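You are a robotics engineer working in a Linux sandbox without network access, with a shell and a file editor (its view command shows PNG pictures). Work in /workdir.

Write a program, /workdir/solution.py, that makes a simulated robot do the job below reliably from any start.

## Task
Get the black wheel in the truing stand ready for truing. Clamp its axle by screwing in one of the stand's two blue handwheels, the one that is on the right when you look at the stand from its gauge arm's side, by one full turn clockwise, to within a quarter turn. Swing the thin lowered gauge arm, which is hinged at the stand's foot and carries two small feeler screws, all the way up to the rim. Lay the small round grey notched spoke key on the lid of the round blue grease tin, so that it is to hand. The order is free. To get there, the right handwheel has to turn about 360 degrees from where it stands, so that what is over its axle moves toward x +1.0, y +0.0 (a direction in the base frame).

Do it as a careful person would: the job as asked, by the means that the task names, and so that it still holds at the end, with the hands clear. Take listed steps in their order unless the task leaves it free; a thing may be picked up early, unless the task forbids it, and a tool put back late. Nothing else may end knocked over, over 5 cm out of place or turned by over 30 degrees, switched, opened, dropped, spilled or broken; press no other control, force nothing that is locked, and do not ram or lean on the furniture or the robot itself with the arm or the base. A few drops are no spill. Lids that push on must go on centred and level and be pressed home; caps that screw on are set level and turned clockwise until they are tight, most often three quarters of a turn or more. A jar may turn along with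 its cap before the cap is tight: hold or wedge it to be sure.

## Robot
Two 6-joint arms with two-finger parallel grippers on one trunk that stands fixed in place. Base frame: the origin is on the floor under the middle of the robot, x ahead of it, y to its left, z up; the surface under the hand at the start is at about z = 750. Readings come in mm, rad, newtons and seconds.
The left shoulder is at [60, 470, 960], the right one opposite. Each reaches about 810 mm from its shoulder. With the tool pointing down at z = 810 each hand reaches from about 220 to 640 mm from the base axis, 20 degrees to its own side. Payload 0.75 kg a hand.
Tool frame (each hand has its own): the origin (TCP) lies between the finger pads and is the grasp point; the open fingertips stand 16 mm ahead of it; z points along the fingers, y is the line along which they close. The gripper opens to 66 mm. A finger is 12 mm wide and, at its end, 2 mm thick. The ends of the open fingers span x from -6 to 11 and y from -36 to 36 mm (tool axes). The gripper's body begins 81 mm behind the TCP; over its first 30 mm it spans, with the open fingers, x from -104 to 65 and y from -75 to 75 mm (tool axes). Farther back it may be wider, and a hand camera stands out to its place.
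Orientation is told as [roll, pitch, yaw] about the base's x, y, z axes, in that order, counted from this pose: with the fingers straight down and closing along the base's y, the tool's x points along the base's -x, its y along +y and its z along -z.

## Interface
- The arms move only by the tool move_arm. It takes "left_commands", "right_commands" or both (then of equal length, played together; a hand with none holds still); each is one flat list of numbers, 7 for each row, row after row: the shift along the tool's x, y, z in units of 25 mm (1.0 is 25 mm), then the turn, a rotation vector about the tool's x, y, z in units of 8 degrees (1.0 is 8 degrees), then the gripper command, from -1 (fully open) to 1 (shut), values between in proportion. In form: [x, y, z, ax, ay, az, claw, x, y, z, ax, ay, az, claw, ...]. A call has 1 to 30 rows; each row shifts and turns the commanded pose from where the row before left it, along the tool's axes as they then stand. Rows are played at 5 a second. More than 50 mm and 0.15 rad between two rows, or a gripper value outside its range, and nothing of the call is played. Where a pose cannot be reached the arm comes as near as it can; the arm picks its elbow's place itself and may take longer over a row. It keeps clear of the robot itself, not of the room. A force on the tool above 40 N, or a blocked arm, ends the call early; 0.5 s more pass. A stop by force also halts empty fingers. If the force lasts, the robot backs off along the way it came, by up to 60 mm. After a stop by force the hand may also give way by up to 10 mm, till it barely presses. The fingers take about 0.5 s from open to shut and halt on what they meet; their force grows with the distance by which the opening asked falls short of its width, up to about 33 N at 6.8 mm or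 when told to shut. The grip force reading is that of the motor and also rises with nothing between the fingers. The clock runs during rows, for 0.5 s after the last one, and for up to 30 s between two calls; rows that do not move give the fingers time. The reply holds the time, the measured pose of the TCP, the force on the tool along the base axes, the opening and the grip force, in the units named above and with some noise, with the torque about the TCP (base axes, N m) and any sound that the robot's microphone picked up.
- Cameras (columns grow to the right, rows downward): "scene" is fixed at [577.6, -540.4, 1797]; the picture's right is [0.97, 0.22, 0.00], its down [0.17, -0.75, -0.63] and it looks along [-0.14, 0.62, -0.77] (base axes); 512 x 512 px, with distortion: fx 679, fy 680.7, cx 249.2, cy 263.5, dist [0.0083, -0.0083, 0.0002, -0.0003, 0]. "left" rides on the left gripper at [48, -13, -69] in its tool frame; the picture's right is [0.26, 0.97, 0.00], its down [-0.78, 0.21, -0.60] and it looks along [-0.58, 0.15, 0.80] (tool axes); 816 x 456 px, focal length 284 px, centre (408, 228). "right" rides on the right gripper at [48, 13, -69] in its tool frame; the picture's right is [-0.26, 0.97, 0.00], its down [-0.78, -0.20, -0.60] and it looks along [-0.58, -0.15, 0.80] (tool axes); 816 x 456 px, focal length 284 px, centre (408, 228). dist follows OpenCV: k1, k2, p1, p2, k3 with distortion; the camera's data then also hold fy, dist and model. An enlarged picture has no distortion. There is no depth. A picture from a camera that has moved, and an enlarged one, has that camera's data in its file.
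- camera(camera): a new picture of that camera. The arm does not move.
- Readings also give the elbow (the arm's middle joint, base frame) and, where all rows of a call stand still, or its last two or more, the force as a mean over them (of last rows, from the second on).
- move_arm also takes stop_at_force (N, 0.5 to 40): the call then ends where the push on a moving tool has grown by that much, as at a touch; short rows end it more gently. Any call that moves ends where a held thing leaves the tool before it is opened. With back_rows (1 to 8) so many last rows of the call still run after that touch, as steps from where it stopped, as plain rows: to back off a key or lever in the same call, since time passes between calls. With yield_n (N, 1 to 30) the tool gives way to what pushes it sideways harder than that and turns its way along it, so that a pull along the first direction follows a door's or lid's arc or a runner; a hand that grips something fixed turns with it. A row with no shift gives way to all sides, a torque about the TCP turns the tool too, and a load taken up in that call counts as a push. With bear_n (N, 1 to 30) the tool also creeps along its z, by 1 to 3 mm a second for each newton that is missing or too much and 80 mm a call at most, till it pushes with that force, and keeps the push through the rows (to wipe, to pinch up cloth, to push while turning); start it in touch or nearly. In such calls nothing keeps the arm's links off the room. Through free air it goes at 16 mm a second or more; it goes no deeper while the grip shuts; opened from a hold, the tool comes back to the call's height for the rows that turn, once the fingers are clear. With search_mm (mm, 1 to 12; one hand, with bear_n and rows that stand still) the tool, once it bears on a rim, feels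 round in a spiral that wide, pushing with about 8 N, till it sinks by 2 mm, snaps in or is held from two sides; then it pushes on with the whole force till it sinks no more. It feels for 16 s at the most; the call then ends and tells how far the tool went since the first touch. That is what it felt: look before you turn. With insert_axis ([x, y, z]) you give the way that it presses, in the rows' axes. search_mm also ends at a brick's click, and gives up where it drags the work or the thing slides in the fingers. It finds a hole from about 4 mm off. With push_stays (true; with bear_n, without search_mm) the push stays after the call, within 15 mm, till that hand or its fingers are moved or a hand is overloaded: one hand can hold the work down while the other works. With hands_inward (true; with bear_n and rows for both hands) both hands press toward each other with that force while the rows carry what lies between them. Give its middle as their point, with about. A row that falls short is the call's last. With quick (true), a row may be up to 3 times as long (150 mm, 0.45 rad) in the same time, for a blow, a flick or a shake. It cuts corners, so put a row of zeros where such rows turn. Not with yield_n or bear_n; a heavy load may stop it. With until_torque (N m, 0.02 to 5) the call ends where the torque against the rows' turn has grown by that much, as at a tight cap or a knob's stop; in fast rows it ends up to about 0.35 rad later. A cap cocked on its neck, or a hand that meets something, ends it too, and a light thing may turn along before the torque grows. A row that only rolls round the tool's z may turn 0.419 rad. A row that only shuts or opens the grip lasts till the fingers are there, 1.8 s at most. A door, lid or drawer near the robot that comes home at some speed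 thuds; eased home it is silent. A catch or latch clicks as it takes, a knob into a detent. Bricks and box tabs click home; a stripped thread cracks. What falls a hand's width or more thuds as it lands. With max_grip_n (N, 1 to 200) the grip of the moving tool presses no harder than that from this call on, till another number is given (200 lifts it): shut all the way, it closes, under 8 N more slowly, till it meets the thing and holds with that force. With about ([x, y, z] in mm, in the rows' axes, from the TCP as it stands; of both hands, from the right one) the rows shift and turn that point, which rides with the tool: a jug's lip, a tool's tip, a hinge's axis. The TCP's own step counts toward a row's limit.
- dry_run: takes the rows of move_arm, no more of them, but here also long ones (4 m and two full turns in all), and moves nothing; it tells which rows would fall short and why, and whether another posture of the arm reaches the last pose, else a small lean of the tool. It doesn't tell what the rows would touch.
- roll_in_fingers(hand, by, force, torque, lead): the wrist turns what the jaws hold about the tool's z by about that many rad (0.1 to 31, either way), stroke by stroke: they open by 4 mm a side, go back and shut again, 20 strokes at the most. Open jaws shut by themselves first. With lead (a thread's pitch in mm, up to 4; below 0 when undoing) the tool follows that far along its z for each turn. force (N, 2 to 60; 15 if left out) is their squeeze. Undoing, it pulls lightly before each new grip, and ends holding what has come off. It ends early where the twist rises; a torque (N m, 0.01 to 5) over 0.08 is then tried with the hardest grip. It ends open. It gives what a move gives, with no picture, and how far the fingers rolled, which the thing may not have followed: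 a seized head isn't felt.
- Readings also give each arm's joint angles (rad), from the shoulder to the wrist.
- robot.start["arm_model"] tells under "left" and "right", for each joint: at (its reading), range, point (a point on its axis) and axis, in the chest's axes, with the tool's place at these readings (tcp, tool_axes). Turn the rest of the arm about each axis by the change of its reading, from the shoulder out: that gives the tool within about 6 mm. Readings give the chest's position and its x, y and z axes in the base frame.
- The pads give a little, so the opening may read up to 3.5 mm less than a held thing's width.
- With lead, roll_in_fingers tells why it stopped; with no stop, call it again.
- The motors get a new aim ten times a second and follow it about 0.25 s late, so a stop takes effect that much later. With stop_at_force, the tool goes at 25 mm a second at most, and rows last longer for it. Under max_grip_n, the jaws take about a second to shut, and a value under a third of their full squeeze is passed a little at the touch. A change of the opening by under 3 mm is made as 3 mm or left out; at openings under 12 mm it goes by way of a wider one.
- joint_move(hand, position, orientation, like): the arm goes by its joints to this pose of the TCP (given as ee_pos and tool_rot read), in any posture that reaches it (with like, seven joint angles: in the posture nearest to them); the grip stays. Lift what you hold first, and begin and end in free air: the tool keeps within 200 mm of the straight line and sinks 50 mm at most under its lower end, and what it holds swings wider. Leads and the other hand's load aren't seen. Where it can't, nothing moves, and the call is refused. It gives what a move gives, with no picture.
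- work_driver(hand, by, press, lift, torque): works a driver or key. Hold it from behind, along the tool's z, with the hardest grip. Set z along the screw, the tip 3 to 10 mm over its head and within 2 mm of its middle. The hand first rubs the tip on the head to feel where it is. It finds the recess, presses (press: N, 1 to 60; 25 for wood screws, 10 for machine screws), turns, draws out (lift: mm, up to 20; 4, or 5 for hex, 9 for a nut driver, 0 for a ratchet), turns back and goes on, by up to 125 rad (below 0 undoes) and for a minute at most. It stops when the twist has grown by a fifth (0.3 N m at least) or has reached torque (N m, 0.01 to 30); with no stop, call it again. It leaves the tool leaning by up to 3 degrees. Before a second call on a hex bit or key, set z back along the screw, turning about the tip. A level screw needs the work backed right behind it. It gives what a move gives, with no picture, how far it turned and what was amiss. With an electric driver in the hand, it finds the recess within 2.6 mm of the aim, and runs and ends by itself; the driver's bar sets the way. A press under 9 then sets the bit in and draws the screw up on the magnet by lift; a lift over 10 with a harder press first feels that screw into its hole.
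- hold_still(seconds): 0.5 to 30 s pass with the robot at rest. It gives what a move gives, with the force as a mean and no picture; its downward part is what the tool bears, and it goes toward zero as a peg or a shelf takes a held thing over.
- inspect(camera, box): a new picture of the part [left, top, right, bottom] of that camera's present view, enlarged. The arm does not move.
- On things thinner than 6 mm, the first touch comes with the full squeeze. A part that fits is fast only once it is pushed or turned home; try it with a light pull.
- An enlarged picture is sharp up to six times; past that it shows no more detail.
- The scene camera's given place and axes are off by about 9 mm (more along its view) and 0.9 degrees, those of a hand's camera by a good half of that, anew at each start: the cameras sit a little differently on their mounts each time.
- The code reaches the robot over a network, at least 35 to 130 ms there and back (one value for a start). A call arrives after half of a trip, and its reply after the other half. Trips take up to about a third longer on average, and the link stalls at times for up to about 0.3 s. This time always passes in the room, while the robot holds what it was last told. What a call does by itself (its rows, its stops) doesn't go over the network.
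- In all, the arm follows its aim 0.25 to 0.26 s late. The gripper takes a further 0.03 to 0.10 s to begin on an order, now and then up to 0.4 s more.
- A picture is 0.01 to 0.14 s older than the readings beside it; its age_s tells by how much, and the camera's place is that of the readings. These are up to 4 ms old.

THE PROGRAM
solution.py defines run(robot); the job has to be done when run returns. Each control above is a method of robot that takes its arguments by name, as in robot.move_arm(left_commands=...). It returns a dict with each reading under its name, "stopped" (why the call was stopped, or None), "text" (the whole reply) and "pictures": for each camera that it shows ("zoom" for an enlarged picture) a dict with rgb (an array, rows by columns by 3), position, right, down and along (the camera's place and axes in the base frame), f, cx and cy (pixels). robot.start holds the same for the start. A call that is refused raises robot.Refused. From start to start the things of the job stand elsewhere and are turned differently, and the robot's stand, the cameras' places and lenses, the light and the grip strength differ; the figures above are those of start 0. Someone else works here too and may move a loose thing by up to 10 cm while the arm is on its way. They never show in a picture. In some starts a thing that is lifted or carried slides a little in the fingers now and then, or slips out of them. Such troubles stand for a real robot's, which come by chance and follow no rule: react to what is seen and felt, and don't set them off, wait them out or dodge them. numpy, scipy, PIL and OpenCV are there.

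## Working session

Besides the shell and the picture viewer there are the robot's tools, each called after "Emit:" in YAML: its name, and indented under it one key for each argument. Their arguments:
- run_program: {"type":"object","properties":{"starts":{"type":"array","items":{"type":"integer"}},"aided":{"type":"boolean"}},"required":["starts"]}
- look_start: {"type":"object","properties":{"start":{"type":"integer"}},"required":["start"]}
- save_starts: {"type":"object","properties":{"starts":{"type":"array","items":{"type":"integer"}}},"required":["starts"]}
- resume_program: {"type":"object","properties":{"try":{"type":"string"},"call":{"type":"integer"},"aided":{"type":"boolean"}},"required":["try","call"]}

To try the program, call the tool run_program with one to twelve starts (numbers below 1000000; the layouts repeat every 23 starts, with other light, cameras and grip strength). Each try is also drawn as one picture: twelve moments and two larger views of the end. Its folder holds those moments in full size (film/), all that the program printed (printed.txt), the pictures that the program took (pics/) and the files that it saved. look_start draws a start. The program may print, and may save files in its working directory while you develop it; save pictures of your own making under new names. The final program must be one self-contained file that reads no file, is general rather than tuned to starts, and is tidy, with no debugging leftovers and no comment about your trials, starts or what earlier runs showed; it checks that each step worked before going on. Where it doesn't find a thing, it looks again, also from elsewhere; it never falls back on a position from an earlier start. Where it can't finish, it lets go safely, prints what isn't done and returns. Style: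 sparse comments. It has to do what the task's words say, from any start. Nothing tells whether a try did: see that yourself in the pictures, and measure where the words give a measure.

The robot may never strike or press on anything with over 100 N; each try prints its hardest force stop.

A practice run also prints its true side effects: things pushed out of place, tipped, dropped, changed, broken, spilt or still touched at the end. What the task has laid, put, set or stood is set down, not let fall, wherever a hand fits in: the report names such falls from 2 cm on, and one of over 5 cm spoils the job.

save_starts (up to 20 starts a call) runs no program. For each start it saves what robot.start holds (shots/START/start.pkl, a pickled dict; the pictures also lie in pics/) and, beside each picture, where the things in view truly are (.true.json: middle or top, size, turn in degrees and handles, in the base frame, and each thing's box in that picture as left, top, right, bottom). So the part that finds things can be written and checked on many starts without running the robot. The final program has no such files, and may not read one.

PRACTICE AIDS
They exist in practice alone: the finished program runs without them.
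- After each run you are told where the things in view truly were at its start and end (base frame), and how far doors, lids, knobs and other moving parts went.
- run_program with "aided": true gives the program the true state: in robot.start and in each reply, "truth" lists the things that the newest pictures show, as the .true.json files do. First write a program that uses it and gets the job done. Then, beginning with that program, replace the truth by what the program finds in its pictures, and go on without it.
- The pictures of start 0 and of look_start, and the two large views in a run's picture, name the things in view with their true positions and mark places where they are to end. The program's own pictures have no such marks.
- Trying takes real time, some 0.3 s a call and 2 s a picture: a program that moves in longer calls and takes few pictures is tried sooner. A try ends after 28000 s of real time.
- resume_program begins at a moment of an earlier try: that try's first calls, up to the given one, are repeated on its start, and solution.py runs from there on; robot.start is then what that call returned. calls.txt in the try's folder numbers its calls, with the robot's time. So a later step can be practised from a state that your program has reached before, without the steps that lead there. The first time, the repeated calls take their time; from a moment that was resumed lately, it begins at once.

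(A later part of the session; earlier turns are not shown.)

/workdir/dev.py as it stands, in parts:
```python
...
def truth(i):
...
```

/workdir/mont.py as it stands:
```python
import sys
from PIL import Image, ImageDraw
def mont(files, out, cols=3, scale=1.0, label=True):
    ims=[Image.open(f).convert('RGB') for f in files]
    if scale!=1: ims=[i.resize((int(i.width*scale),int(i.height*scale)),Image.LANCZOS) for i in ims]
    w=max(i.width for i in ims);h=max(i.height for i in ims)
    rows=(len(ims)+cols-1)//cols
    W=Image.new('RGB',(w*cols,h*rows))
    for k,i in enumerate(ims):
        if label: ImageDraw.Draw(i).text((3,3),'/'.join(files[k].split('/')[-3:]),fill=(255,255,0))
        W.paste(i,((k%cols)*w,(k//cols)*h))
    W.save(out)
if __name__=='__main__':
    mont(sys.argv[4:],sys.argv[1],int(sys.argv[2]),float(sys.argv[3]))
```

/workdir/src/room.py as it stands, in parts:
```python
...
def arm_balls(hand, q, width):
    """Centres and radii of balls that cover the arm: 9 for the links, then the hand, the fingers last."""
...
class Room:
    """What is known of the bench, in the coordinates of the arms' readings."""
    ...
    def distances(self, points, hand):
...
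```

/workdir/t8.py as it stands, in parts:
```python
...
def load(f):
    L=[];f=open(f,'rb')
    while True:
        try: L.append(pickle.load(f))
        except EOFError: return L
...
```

Emit:
run_program:
  starts: [0,5,16]
  aided: true

```text
start 0: the program crashed; ended at 99 s after 61 calls; force stops 0; side effects: none; picture: runs/018_start0/film.png
truly, at the start (base frame, mm): right handwheel middle [656.0, -133.0, 1092.0], turned to -360.0 degrees (shut 2160.0, open -3240.0); gauge arm middle [512.0, 26.0, 856.0], turned to 30.2 degrees (shut 0.0, open 32.0); round spoke key middle [401.0, 35.0, 753.0], turned -174.0 degrees; blue grease tin middle [382.0, 310.0, 786.0], turned 16.0 degrees
truly, at the end (base frame, mm): right handwheel middle [658.0, -133.0, 1092.0], turned to -360.0 degrees (shut 2160.0, open -3240.0); gauge arm middle [538.0, 23.0, 917.0], turned to 0.2 degrees (shut 0.0, open 32.0); round spoke key middle [401.0, 35.0, 753.0], turned -174.0 degrees; blue grease tin middle [382.0, 310.0, 786.0], turned 16.0 degrees; left feeler screw middle [465.0, 57.0, 1026.0], turned to 0.0 degrees (shut 2160.0, open -1440.0); spoke nipple middle [503.0, 13.0, 981.0], turned to -15.0 degrees (shut 720.0, open -900.0); spoke nipple middle [533.0, 11.0, 949.0], turned to -190.0 degrees (shut 720.0, open -900.0); spoke nipple middle [481.0, 8.0, 1018.0], turned to -40.0 degrees (shut 720.0, open -900.0); spoke nipple middle [569.0, 15.0, 926.0], turned to -55.0 degrees (shut 720.0, open -900.0); spoke nipple middle [467.0, 10.0, 1059.0], turned to -220.0 degrees (shut 720.0, open -900.0); right feeler screw middle [465.0, -37.0, 1021.0], turned to -0.0 degrees (shut 2160.0, open -1440.0); spoke nipple middle [610.0, 13.0,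 910.0], turned to -30.0 degrees (shut 720.0, open -900.0); spoke nipple middle [463.0, 5.0, 1102.0], turned to -75.0 degrees (shut 720.0, open -900.0); narrow clear bag middle [544.0, 146.0, 772.0]; spoke nipple middle [653.0, 16.0, 905.0], turned to -240.0 degrees (shut 720.0, open -900.0); spoke nipple middle [469.0, 6.0, 1145.0], turned to -20.0 degrees (shut 720.0, open -900.0)
truly, parts that move: right handwheel turns from 2160 (shut) to -3240 (open) degrees: -360 at the start, -360 to -360 on the way, -360 at the end; gauge arm turns from 0 (shut) to 32 (open) degrees: 30.2 at the start, 0.2 to 30.2 on the way, 0.2 at the end; left handwheel turns from 540 (shut) to -5400 (open) degrees: 0 at the start, 0 to 0 on the way, 0 at the end; left axle cup slides from 3 (shut) to -30 (open) mm: 0 at the start, 0 to 0 on the way, 0 at the end; hub flanges turns from 0 (shut) to 4 (open) degrees: -0 at the start, -0.3 to -0 on the way, -0.3 at the end; wheel hub turns from 0 (shut) to 4 (open) degrees: 0 at the start, 0 to 0.4 on the way, 0.4 at the end; spare black wheel axle turns from 0 (shut) to 360 (open) degrees: -0 at the start, -0 to -0 on the way, -0 at the end; black bicycle wheel axle turns from 0 (shut) to 360 (open) degrees: 0.8 at the start, 0.8 to 0.8 on the way, 0.8 at the end
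Traceback (most recent call last):
  File "solution.py", line 1393, in run
    raise_gauge(arms)
    ~~~~~~~~~~~^^^^^^
  File "solution.py", line 1192, in raise_gauge
    raise Trouble("the gauge arm is not all the way up")
<run_path>.Trouble: the gauge arm is not all the way up

start 5: the program crashed; ended at 194 s after 61 calls; force stops 0; side effects: none; picture: runs/018_start5/film.png
truly, at the start (base frame, mm): right handwheel middle [370.0, -558.0, 1092.0], turned to -360.0 degrees (shut 2160.0, open -3240.0); gauge arm middle [380.0, -343.0, 856.0], turned to 30.2 degrees (shut 0.0, open 32.0); round spoke key middle [374.0, -242.0, 753.0], turned 166.0 degrees; blue grease tin middle [511.0, -11.0, 786.0], turned -87.0 degrees; spare bronze wheel middle [56.0, -867.0, 825.0], turned -123.0 degrees; wheel hub middle [56.0, -867.0, 825.0], turned to -0.2 degrees (shut 0.0, open 4.0); spare bronze wheel axle middle [56.0, -867.0, 825.0], turned to 0.1 degrees (shut 0.0, open 360.0); hub flanges middle [56.0, -867.0, 825.0], turned to -0.2 degrees (shut 0.0, open 4.0); black bicycle wheel middle [469.0, -459.0, 1098.0], turned 44.0 degrees; hub flanges middle [469.0, -459.0, 1098.0], turned to -0.3 degrees (shut 0.0, open 4.0); black bicycle wheel axle middle [469.0, -459.0, 1098.0], turned to 0.8 degrees (shut 0.0, open 360.0); wheel hub middle [469.0, -459.0, 1098.0], turned to 0.4 degrees (shut 0.0, open 4.0)
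truly, at the end (base frame, mm): right handwheel middle [369.0, -553.0, 1092.0], turned to -360.0 degrees (shut 2160.0, open -3240.0); gauge arm middle [398.0, -358.0, 915.0], turned to 1.0 degrees (shut 0.0, open 32.0); round spoke key middle [374.0, -242.0, 753.0], turned 166.0 degrees; blue grease tin middle [511.0, -11.0, 786.0], turned -87.0 degrees; right feeler screw middle [304.0, -346.0, 1019.0], turned to -0.0 degrees (shut 2160.0, open -1440.0); spoke nipple middle [370.0, -342.0, 978.0], turned to -15.0 degrees (shut 720.0, open -900.0); spoke nipple middle [389.0, -365.0, 947.0], turned to -190.0 degrees (shut 720.0, open -900.0); spoke nipple middle [418.0, -389.0, 924.0], turned to -55.0 degrees (shut 720.0, open -900.0); left feeler screw middle [372.0, -281.0, 1023.0], turned to 0.0 degrees (shut 2160.0, open -1440.0); spoke nipple middle [444.0, -420.0, 910.0], turned to -30.0 degrees (shut 720.0, open -900.0); hub flanges middle [469.0, -456.0, 1098.0], turned to -0.3 degrees (shut 0.0, open 4.0); black bicycle wheel axle middle [469.0, -456.0, 1098.0], turned to -0.6 degrees (shut 0.0, open 360.0); wheel hub middle [469.0, -456.0, 1098.0], turned to 0.4 degrees (shut 0.0, open 4.0); black bicycle wheel middle [469.0, -456.0, 1098.0], turned 16.0 degrees; thick cardboard core middle [240.0, -608.0, 787.0], turned -135.0 degrees; truing stand middle [498.0, -448.0, 937.0], turned -136.0 degrees
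truly, parts that move: right handwheel turns from 2160 (shut) to -3240 (open) degrees: -360 at the start, -360 to -360 on the way, -360 at the end; gauge arm turns from 0 (shut) to 32 (open) degrees: 30.2 at the start, -0.5 to 31.8 on the way, 1 at the end; wheel hub turns from 0 (shut) to 4 (open) degrees: -0.2 at the start, -0.2 to -0.2 on the way, -0.2 at the end; spare bronze wheel axle turns from 0 (shut) to 360 (open) degrees: 0.1 at the start, 0.1 to 0.1 on the way, 0.1 at the end; hub flanges turns from 0 (shut) to 4 (open) degrees: -0.2 at the start, -0.2 to -0.2 on the way, -0.2 at the end; hub flanges turns from 0 (shut) to 4 (open) degrees: -0.3 at the start, -0.3 to -0.3 on the way, -0.3 at the end; black bicycle wheel axle turns from 0 (shut) to 360 (open) degrees: 0.8 at the start, -0.6 to 0.8 on the way, -0.6 at the end; wheel hub turns from 0 (shut) to 4 (open) degrees: 0.4 at the start, 0.4 to 0.4 on the way, 0.4 at the end
Traceback (most recent call last):
  File "solution.py", line 1393, in run
    raise_gauge(arms)
    ~~~~~~~~~~~^^^^^^
  File "solution.py", line 1192, in raise_gauge
    raise Trouble("the gauge arm is not all the way up")
<run_path>.Trouble: the gauge arm is not all the way up

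start 16: the program crashed; ended at 96 s after 60 calls; force stops 0; side effects: none; picture: runs/018_start16/film.png
truly, at the start (base frame, mm): right handwheel middle [656.0, -183.0, 1092.0], turned to -360.0 degrees (shut 2160.0, open -3240.0); gauge arm middle [512.0, -24.0, 856.0], turned to 30.2 degrees (shut 0.0, open 32.0); round spoke key middle [428.0, 75.0, 753.0], turned 10.0 degrees; blue grease tin middle [421.0, 172.0, 786.0], turned 94.0 degrees
truly, at the end (base frame, mm): right handwheel middle [657.0, -182.0, 1092.0], turned to -360.0 degrees (shut 2160.0, open -3240.0); gauge arm middle [538.0, -26.0, 917.0], turned to -0.0 degrees (shut 0.0, open 32.0); round spoke key middle [428.0, 75.0, 753.0], turned 10.0 degrees; blue grease tin middle [421.0, 172.0, 786.0], turned 94.0 degrees; right feeler screw middle [466.0, -86.0, 1022.0], turned to -0.0 degrees (shut 2160.0, open -1440.0); spoke nipple middle [502.0, -36.0, 982.0], turned to -15.0 degrees (shut 720.0, open -900.0); spoke nipple middle [480.0, -40.0, 1019.0], turned to -40.0 degrees (shut 720.0, open -900.0); spoke nipple middle [532.0, -38.0, 950.0], turned to -190.0 degrees (shut 720.0, open -900.0); left feeler tip middle [466.0, -15.0, 1025.0], slid to 0.0 (shut 6.0, open -4.0); left feeler screw middle [466.0, 8.0, 1026.0], turned to 0.0 degrees (shut 2160.0, open -1440.0); spoke nipple middle [463.0, -44.0, 1103.0], turned to -75.0 degrees (shut 720.0, open -900.0); spoke nipple middle [609.0, -36.0, 911.0], turned to -30.0 degrees (shut 720.0, open -900.0); spoke nipple middle [469.0, -42.0, 1146.0], turned to -20.0 degrees (shut 720.0, open -900.0); spoke nipple middle [652.0, -33.0, 905.0], turned to -240.0 degrees (shut 720.0, open -900.0); spoke nipple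 middle [485.0, -47.0, 1186.0], turned to -270.0 degrees (shut 720.0, open -900.0); right axle cup middle [657.0, -123.0, 1095.0], slid to -2.0 (shut 12.0, open -18.0)
truly, parts that move: right handwheel turns from 2160 (shut) to -3240 (open) degrees: -360 at the start, -360 to -360 on the way, -360 at the end; gauge arm turns from 0 (shut) to 32 (open) degrees: 30.2 at the start, -0 to 30.2 on the way, -0 at the end; spoke nipple turns from 720 (shut) to -900 (open) degrees: -20 at the start, -20 to -20 on the way, -20 at the end; spoke nipple turns from 720 (shut) to -900 (open) degrees: -270 at the start, -270 to -270 on the way, -270 at the end; right feeler screw turns from 2160 (shut) to -1440 (open) degrees: -0 at the start, -0 to -0 on the way, -0 at the end; right axle cup slides from 12 (shut) to -18 (open) mm: -2 at the start, -2 to -2 on the way, -2 at the end; left feeler screw turns from 2160 (shut) to -1440 (open) degrees: 0 at the start, 0 to 0 on the way, 0 at the end; spoke nipple turns from 720 (shut) to -900 (open) degrees: -60 at the start, -60 to -60 on the way, -60 at the end
Traceback (most recent call last):
  File "solution.py", line 1393, in run
    raise_gauge(arms)
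    ~~~~~~~~~~~^^^^^^
  File "solution.py", line 1192, in raise_gauge
    raise Trouble("the gauge arm is not all the way up")
<run_path>.Trouble: the gauge arm is not all the way up
```

```bash
cd /workdir && for s in 0 5; do echo == $s; grep -v "^view\|arrived\|route" runs/018_start$s/dev.txt | cut -c1-150 | sed -n '8,75p'; done; grep "TRUE gauge\|stand fit" runs/018_start16/dev.txt
```

```text
== 0
mount [ 2.4 -7.6 -3.7] 0.95
push plan left [-100.   16.    0.] [ 0.4  0.7  1.7 -1.6 -1.2  0.7]
    l 6.0 [ 319.2  477.8 1151.5] lag [-2. -3. -1.  3.  6. -3.] F [2. 1. 8.] w 65.9  
    l 10.3 [ 597.5  478.9 1100.3] lag [ 1.  1. -4. 14. 13. -9.] F [ 2. -0.  6.] w 65.9  
    l 11.2 [ 605.2  467.3 1095.9] lag [-1.  3. -3. 11. 10. -7.] F [ 2. -3.  4.] w 65.9  
    l 12.5 [ 618.1  392.4 1066.6] lag [ -0.   3.  -1.  21.  15. -21.] F [ 1. -2.  4.] w 65.9  
    l 15.7 [447.5 237.2 973. ] lag [-8.  7. -9. -3.  5. -4.] F [4. 0. 5.] w 65.9  
stand fit [ -5.9 -12.3   3.6] [-1.1 -1.2 -2.5] 0.75 0.69 1 gauge 30.13 0.76 0.69
  middle [ 643.3    4.3 1102. ] tilt [1.1 1.2 2.5]
    l 21.0 [426.5 116.8 858.7] lag [-5.  3. 15. -7. -4. 11.] F [-13.   6.   6.] w 65.9  
stand fit [-2.4 -0.5  0. ] [-1.  -0.8 -1.9] 0.73 0.48 1 gauge 30.07 0.72 0.96
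  middle [ 640.9    3.7 1102. ] tilt [1.  0.8 1.9]
    l 23.6 [427.1 116.5 857.1] lag [-5.  6. 12. -8. -0. -2.] F [-6.  4.  4.] w 0.0  
    l 24.6 [418.   86.7 851.1] lag [ -3.   3.  14. -14.  -1.   0.] F [-12.   8.   6.] w 0.0  
      off [-1.8  0.2 -0.5] [ 0.3  0.  -0.4]
    l 25.8 [413.1  48.5 839.8] lag [ -3.   6.   9. -14.  -3.   0.] F [-13.   9.   6.] w 0.0  
      off [-0.  -0.1 -0.8] [ 0.1 -0.1 -0.2]
    l 29.0 [447.1  47.  936.7] lag [ -1.  58.  22. -11.   2.  -4.] F [ -4.   2. -11.] w 0.0  
TRUE gauge arm 3.7
      off [-0.9  3.4 -9.6] [ 1.   0.5 -0.3]
    l 30.6 [447.6 109.5 954.7] lag [ 5. 46. -6.  2. 10.  2.] F [16. -8. -6.] w 0.0  
TRUE gauge arm 2.7
      off [ 1.1 -0.9  1.4] [ 0.1 -0.4  0.2]
    l 32.3 [ 415.8  208.9 1015.2] lag [  3.  36. -10. -11.  -6.  -1.] F [13. -2. -1.] w 65.9  
stand fit [ 1.5 -1.5 -2.1] [ 0.4 -0.1 -0.6] 0.72 0.84 1 gauge 2.67 0.72 1.0
  middle [ 642.4    2.3 1099.8] tilt [0.6 0.9 2.5]
    l 35.2 [444.3 115.4 942.7] lag [-4. -3. 24. -4.  9.  6.] F [-14.   5.   3.] w 65.9  
    l 36.6 [444.8 114.5 942.7] lag [-3.  2. 15. -6.  4.  3.] F [-13.   5.   2.] w 0.0  
    l 37.6 [439.1  85.9 933.5] lag [ -3.   5.  14. -12.  -6.   1.] F [-14.   8.   4.] w 0.0  
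      off [-1.3  0.5 -2.2] [ 0.2 -0.1 -0.4]
    l 38.8 [433.3  47.9 924. ] lag [ -3.   3.  15. -12.  -3.  -1.] F [-15.   9.   4.] w 0.0  
      off [-0.4  0.3 -0.7] [ 0.3 -0.  -0. ]
    l 40.4 [452.4  46.7 940.6] lag [  5.  12.  20.  -5.   2. -10.] F [-20.  10.   2.] w 0.0  
TRUE gauge arm 1.5
      off [-2.7  0.2 -7.7] [ 0.6  0.2 -0.5]
    l 42.0 [451.6 112.3 956.6] lag [ 7. 42. -2. -3.  9.  2.] F [16. -8. -6.] w 0.0  
      off [-1.  -1.   0.1] [ 0.4 -0.3 -0. ]
    l 43.8 [ 416.6  206.4 1012.9] lag [ 6. 36. -9. -9. -5. -5.] F [14. -4. -3.] w 65.9  
stand fit [ 1.2  0.2 -0.6] [ 0.  -0.3 -0. ] 0.72 0.84 1 gauge 1.36 0.72 1.0
  middle [ 643.5    2.5 1099.2] tilt [0.5 1.2 2.5]
    l 46.7 [450.2 113.8 947. ] lag [-2. -1. 19. -2. 11.  4.] F [-15.   5.   2.] w 65.9  
    l 48.1 [449.8 113.1 946. ] lag [-1.  7. 12. -2.  3.  1.] F [-15.   6.   3.] w 0.0  
    l 49.1 [445.   86.3 937.7] lag [ -3.   7.   9. -16.  -5.   4.] F [-14.   8.   3.] w 0.0  
      off [-0.4  1.2 -2.2] [ 0.6  0.1 -0.5]
    l 50.3 [439.4  47.1 926.8] lag [-4. 11. 10. -6. -6.  1.] F [-15.   9.   4.] w 0.0  
      off [ 0.6 -0.1 -2.1] [0.  0.5 0.2]
    l 51.7 [456.1  47.2 940.6] lag [  4.  12.  14. -13.   2.  -3.] F [-22.  11.   1.] w 0.0  
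TRUE gauge arm 0.6
      off [-1.7  0.9 -7.6] [ 0.8  0.2 -0.5]
    l 53.3 [455.6 113.4 956.5] lag [ 3. 45. -1.  3.  7.  3.] F [17. -8. -6.] w 0.0  
TRUE gauge arm 0.5
      off [0.3 0.3 0.1] [0.1 0.  0.3]
    l 55.1 [ 417.3  207.  1010.5] lag [  5.  38.  -4.  -4.  -3. -12.] F [14. -4. -3.] w 65.9  
stand fit [-0.6 -0.7  0.1] [ 0.  -0.   0.1] 0.73 0.83 1 gauge 0.44 0.73 1.0
  middle [ 642.9    1.7 1099.3] tilt [0.5 1.2 2.4]
    l 58.2 [454.  114.6 944.7] lag [-3.  7. 14. -6.  8.  3.] F [-15.   6.   2.] w 65.9  
    l 59.6 [454.3 114.1 944.2] lag [-3. 12.  8. -7.  3.  1.] F [-6.  3.  3.] w 0.0  
    l 60.6 [449.4  86.3 938.5] lag [ -4.   9.   7. -13.  -6.  -0.] F [-14.   8.   3.] w 0.0  
      off [ 0.5  0.7 -1.6] [ 0.2 -0.  -0.3]
    l 61.8 [442.3  48.4 927.6] lag [ -5.   7.  10. -16.  -5.   1.] F [-15.   9.   4.] w 0.0  
      off [ 0.   0.7 -1.5] [ 0.3 -0.  -0.2]
    l 63.2 [457.6  46.6 940.2] lag [ 6. 12. 13. -8.  3. -3.] F [-22.  12.   2.] w 0.0  
TRUE gauge arm 0.3
      off [-2.  -0.4 -5.3] [ 0.6  0.  -0.4]
    l 64.8 [458.1 114.3 952.5] lag [ 2. 47. -4. -2.  8.  0.] F [16. -8. -6.] w 0.0  
      off [ 1.   0.5 -1.1] [ 0.3 -0.3  0.1]
    l 66.5 [ 417.4  207.4 1010.9] lag [ -2.  41.  -7.  -5. -14. -12.] F [14. -3. -3.] w 65.9  
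stand fit [ 0.2 -0.4  0.4] [-0.  -0.   0.1] 0.71 0.83 1 gauge 0.19 0.71 1.0
== 5
mount [-2.3 -3.5  0. ] 0.88
push plan right [110.  32.   0.] [-0.4  0.   2.9 -1.6 -1.   0.3]
    r 6.2 [ 140.2 -732.7 1234.8] lag [-3. 26. -2.  2.  4. -3.] F [  2. -12.  16.] w 65.9  
    r 11.0 [ 185.3 -802.3 1458.9] lag [-6. 20.  1.  7.  8. -2.] F [ 5. -7. 10.] w 65.9  
    r 12.3 [ 266.9 -710.4 1469.3] lag [ -7.  18.  -6. -10.   1.   9.] F [ 6. -7.  7.] w 65.9  
    r 17.3 [ 224.8 -459.4 1090.6] lag [ -7.   9.  -1.   2.  -1. -16.] F [ 6. -3.  5.] w 65.9  
stand fit [22.1 -0.4 -0.2] [-1.1 -1.6 -1.3] 0.65 0.73 2 gauge 29.62 0.69 1.0
  middle [ 484.2 -468.3 1098.2] tilt [1.1 1.6 1.3]
    r 25.9 [ 289.  -365.   859.6] lag [  5.  14. -12.  11.  -4.  -9.] F [ 4. -4.  5.] w 65.9  
stand fit [-2.9  1.7 -9.1] [-2.8  0.8 -1.6] 0.64 0.38 2 gauge 30.24 0.63 0.88
  middle [ 481.3 -466.6 1089.1] tilt [ 2.8 -0.8  1.6]
    r 29.2 [ 288.  -364.   857.6] lag [ 12.  18.  -8.  21.   3. -16.] F [ 5. -2.  3.] w 0.0  
    r 30.2 [ 296.9 -341.5  835.1] lag [-4.  4.  4. -9.  1.  3.] F [-9. -1.  6.] w 0.0  
      off [ 3.3 -0.8  0.1] [-0.3 -0.4  0.2]
    r 31.3 [ 309.3 -314.1  811.9] lag [-15.   3.  14.  -5.  13.  10.] F [-14. -10.   9.] w 0.0  
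TRUE gauge arm 31.8
      off [ 1.3 -4.2 -1.9] [-0.5  0.6 -0.8]
    r 32.1 [ 309.8 -311.8  811.9] lag [-13.   5.  12.   6.  23.  17.] F [ -7. -11.   2.] w 0.0  
      off [ 1.8 -1.9 -1.9] [-0.4  0.6 -0.9]
    r 35.2 [ 324.2 -338.   917.4] lag [  3.  23.  20. -15.  12.   5.] F [ -4.   1. -15.] w 0.0  
TRUE gauge arm 6.4
      off [-3.2 -1.3 -3.6] [-0.8  0.5  0.2]
    r 36.8 [ 295.  -379.5  946.6] lag [18. 16. 13.  7. 18.  1.] F [ -0.   2. -10.] w 0.0  
TRUE gauge arm 7.3
      off [1.6 1.2 0.8] [-0.4 -0.5 -0.1]
    r 39.6 [ 244.8 -459.1 1079.7] lag [ -0.  14.  21.   1.   6. -15.] F [ 3.  1. -8.] w 65.9  
stand fit [ 4.3  5.9 12. ] [ 1.8 -2.6 -1. ] 0.65 0.72 10 gauge 6.91 0.71 1.0
  middle [ 485.6 -460.7 1101.1] tilt [1.1 1.8 2.6]
    r 55.1 [ 289.8 -383.6  940.8] lag [ -9.   4.  -4. -10.  -7.  -4.] F [ 2. -4.  7.] w 65.9  
    r 56.5 [ 289.4 -383.2  939.7] lag [ -4.   3.  -2. -12.   0.   2.] F [-0. -3.  2.] w 0.0  
    r 57.5 [ 300.8 -360.9  925.4] lag [-11.   1.  -4. -17.  -7.  -0.] F [ 2. -2.  6.] w 0.0  
      off [-0.7 -1.4 -0.2] [-0.3 -0.2  0.3]
    r 58.9 [ 317.4 -328.8  905.8] lag [ 1. -5.  9. -9.  6.  8.] F [-6. -3.  2.] w 0.0  
      off [ 1.6 -0.1  1.4] [-0.5 -0.5  0.1]
    r 60.6 [ 331.3 -349.6  940.5] lag [  6.  26.  18. -11.   7.  -4.] F [ -4.   1. -13.] w 0.0  
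TRUE gauge arm 1.5
      off [-3.1  0.4 -3.1] [-0.6  0.2  0.7]
    r 62.2 [ 300.5 -391.7  969.3] lag [18. 18. 16.  5. 20. -0.] F [  1.   1. -10.] w 0.0  
TRUE gauge arm 1.4
      off [ 0.9  1.7 -0.3] [-0.5 -0.4 -0. ]
    r 65.9 [ 226.7 -438.1 1080.6] lag [28.  6. 11. -6. 20. 14.] F [ 5.  0. -8.] w 65.9  
stand fit [-2.5 -1.9 -0.4] [-1.  -1.5 -2.8] 0.63 0.74 10 gauge 1.12 0.66 0.99
  middle [ 483.1 -462.6 1100.6] tilt [1.  1.5 2.8]
    r 81.4 [ 296.3 -393.4  965.6] lag [ 0. -4. -3. -8.  3.  6.] F [ 0. -4.  7.] w 65.9  
    r 82.8 [ 296.2 -393.1  964.5] lag [ 0.  2. -1. -5.  3.  3.] F [1. 3. 4.] w 0.0  
    r 83.7 [ 307.8 -370.7  950.5] lag [ 0. -6. 15. -7.  5.  4.] F [-11.   0.  -1.] w 0.0  
      off [ 0.2 -0.5  0.5] [-0.5 -0.4 -0. ]
    r 84.9 [ 320.5 -340.1  928.2] lag [-3. -6.  1. -9.  1.  1.] F [ 2. -2.  7.] w 0.0  
      off [-1.5 -0.6 -0.6] [-0.4 -0.2  0.2]
    r 86.3 [ 332.8 -353.3  946. ] lag [  9.  20.  17. -12.  12.   5.] F [ -3.   3. -13.] w 0.0  
TRUE gauge arm 0.9
      off [-1.7  0.  -1.8] [-0.9  0.1  0.3]
    r 88.0 [ 300.3 -398.   974.5] lag [ 1. 22. 11. -2.  4. -6.] F [ 1.  2. -9.] w 0.0  
TRUE gauge arm 1.3
      off [ 0.6 -1.3  0.7] [-0.4 -0.4  0.2]
    r 91.3 [ 246.4 -454.9 1093.3] lag [ 6.  8. 15. -9.  8. -4.] F [ 2.  1. -8.] w 65.5  
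stand fit [2.1 2.1 1.4] [-0.5 -1.8 -2.6] 0.55 0.74 10 gauge 1.06 0.55 1.0
  middle [ 485.2 -460.5 1102. ] tilt [0.5 1.8 2.6]
    r 107.2 [ 297.9 -397.8  971.9] lag [ -4.  -5.  -5. -10.  -1.   8.] F [ 2. -3.  7.] w 65.5  
    r 108.6 [ 297.8 -396.6  970.5] lag [ 3.  0. -2. -6.  4.  5.] F [ 0. -3.  4.] w 0.0  
    r 109.5 [ 308.9 -374.7  956.6] lag [ -2.  -8.  -7. -17.  -0.  17.] F [ 1. -3.  7.] w 0.0  
      off [-0.2 -0.8  1. ] [-0.5 -0.   0.1]
    r 110.7 [ 321.4 -343.7  934.2] lag [ -3. -12.  -1. -12.   3.  12.] F [ 2. -2.  7.] w 0.0  
      off [-2.1 -0.5 -0.2] [-0.4 -0.1 -0. ]
    r 112.1 [ 334.2 -356.6  952.1] lag [  8.  21.  14. -13.   8.   2.] F [ -1.   4. -13.] w 0.0  
TRUE gauge arm -0.0
      off [-1.7  0.3 -1. ] [-0.7 -0.   0.6]
    r 113.7 [ 301.7 -400.6  980.6] lag [ 8. 16.  9. -6.  8.  4.] F [-0.  2. -9.] w 0.0  
TRUE gauge arm 30.2
stand fit [-2.2 16.1  2.9] [ 1.2  1.  -0.7] 0.73 0.93 1 gauge 30.02 0.73 0.84
stand fit [-0.  -1.4 -1.8] [-0.3  0.1 -0.1] 0.72 0.8 1 gauge 29.99 0.82 0.73
TRUE gauge arm 7.4
TRUE gauge arm 6.5
stand fit [-0.3  2.6  2. ] [-0.   0.1  0.3] 0.76 0.86 1 gauge 6.44 0.77 0.99
TRUE gauge arm 1.3
TRUE gauge arm 0.9
stand fit [ 0.7 -1.1 -0.3] [ 0.2 -0.3 -0.2] 0.72 0.97 1 gauge 0.91 0.77 0.98
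TRUE gauge arm 0.8
TRUE gauge arm 0.6
stand fit [-0.2 -0.3 -0.7] [ 0.  0. -0.] 0.71 0.97 1 gauge 0.71 0.77 0.97
TRUE gauge arm 0.4
stand fit [0.1 0.2 0.4] [-0.  0. -0.] 0.72 0.97 1 gauge 0.46 0.76 0.98
TRUE gauge arm 0.2
stand fit [0.  0.1 0.1] [-0.  0. -0.] 0.71 0.97 1 gauge 0.27 0.77 0.97
TRUE gauge arm 0.1
stand fit [0.1 0.3 0. ] [0. 0. 0.] 0.73 0.97 1 gauge 0.16 0.78 0.98
TRUE gauge arm -0.0
```

```bash
cd /workdir && cat >> dev.py <<'EOF'
def jlog(d):
    out=[];f=open(d+'/joints.pkl','rb')
    while True:
        try: out.append(pickle.load(f))
        except EOFError: return out
def why(room,hand,q,width,touching=(),top=4):
    from room import arm_balls
    centres, radii = arm_balls(hand, q, width)
    parts = room.distances(centres, hand)
    parts["mounts"][:, :3] = np.inf
    for name in touching: parts[name][:, -10:] = np.inf
    g=sorted((round(float((v-radii).min())),k,int((v-radii).argmin())) for k,v in parts.items())
    return g[:top]
EOF
python3 - <<'EOF'
from dev import *
from room import *
T=truth(5); r=Room(np.array([484.,-463,1100]),T['yaw'])
for e in jlog('runs/018_start5'):
    if 25<e[1]<33:
        print(e[1],why(r,'right',e[3],e[7],top=5), e[4],e[5])
        c,rad=arm_balls('right',e[3],0); 
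print(((c[0]-r.middle)@r.axes).round())
EOF
ls runs/018_start5/film; grep -n . runs/018_start5/calls.txt | sed -n 1,20p | cut -c1-100
```

```text
25.9 [(17, 'clutter right', 9), (21, 'rods', 27), (45, 'trunk', 21), (51, 'feelers', 24), (55, 'clutter', 30)] [ 3.9 -3.6  4.9] [0.32, -0.03, 0.14]
29.2 [(16, 'clutter right', 9), (33, 'rods', 27), (43, 'trunk', 21), (54, 'clutter', 18), (54, 'mounts', 21)] [ 5.1 -2.2  2.9] [0.28, -0.07, 0.14]
30.2 [(20, 'clutter right', 8), (24, 'rods', 29), (33, 'trunk', 21), (41, 'clutter', 18), (46, 'feelers', 12)] [-8.9 -0.8  6.2] [0.35, -0.08, 0.13]
31.3 [(12, 'rods', 30), (14, 'feelers', 12), (27, 'clutter right', 8), (28, 'trunk', 21), (35, 'clutter', 18)] [-14.4 -10.3   9.2] [0.0, -0.06, -0.19]
32.1 [(12, 'feelers', 12), (12, 'rods', 30), (28, 'clutter right', 8), (28, 'trunk', 21), (36, 'clutter', 18)] [ -7.4 -11.    1.6] [0.1, 0.08, -0.14]
[[-273. -280.  -22.]
 [-255. -255.   63.]
 [-238. -231.  142.]
 [-198. -184.  136.]
 [-195. -184.   76.]
 [-192. -183.   16.]
 [-188. -182.  -44.]
 [-185. -181. -104.]
 [-182. -180. -164.]
 [-190. -156. -183.]
 [-198. -129. -206.]
 [-213.  -80. -176.]
 [-220.  -59. -159.]
 [-201. -124. -273.]
 [-155.  -79. -218.]
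 [-191.  -90. -218.]
 [-227. -101. -218.]
 [-262. -112. -217.]
 [-151.  -93. -237.]
 [-186. -104. -237.]
 [-223. -115. -236.]
 [-258. -126. -236.]
 [-233.  -24. -296.]
 [-234.  -32. -289.]
 [-234.  -45. -278.]
 [-234.  -63. -263.]
 [-232.  -83. -247.]
 [-231.  -23. -296.]
 [-226.  -30. -289.]
 [-218.  -40. -278.]
 [-208.  -54. -264.]
 [-197.  -73. -248.]]
00_0s.png
01_12s.png
02_17s.png
03_31s.png
04_55s.png
05_66s.png
06_81s.png
07_107s.png
08_135s.png
09_160s.png
10_171s.png
11_194s.png
1:1 6.2 s joint_move
2:2 11.0 s move_arm
3:3 12.3 s joint_move
4:4 17.3 s move_arm
5:5 17.3 s camera
6:6 25.9 s move_arm
7:7 26.0 s camera
8:8 29.2 s move_arm
9:9 30.2 s move_arm
10:10 31.3 s move_arm
11:11 32.1 s move_arm
12:12 35.2 s move_arm
13:13 36.8 s move_arm
14:14 39.6 s move_arm
15:15 39.7 s camera
16:16 55.1 s move_arm
17:17 56.5 s move_arm
18:18 57.5 s move_arm
19:19 58.9 s move_arm
20:20 60.6 s move_arm
```

```bash
cd /workdir && python3 mont.py o.png 2 1 runs/018_start5/v01_stand.jpg runs/018_start5/v02_stand.jpg runs/018_start5/v03_stand.jpg runs/018_start0/v03_stand.jpg
```

```text
(no output)
```

View /workdir/o.png

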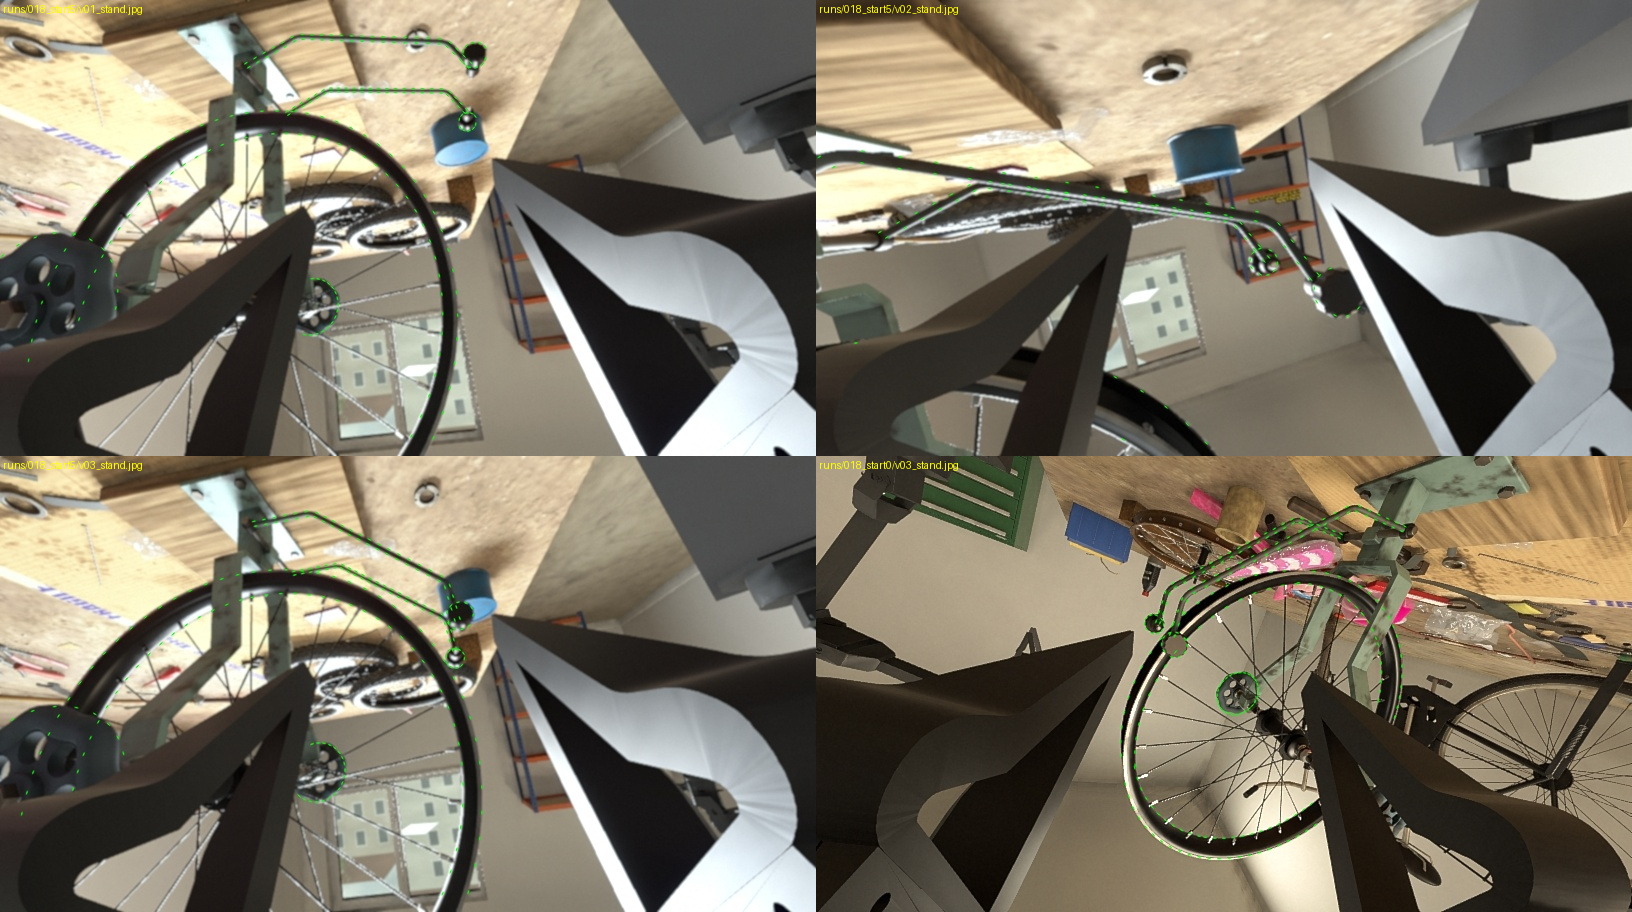

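```bash
cd /workdir && python3 -c "
from PIL import Image
a=Image.open('runs/018_start5/film/03_31s.png'); print(a.size)
a.resize((a.width*2,a.height*2),Image.LANCZOS).save('o.png')"
```

```text
(640, 400)
```

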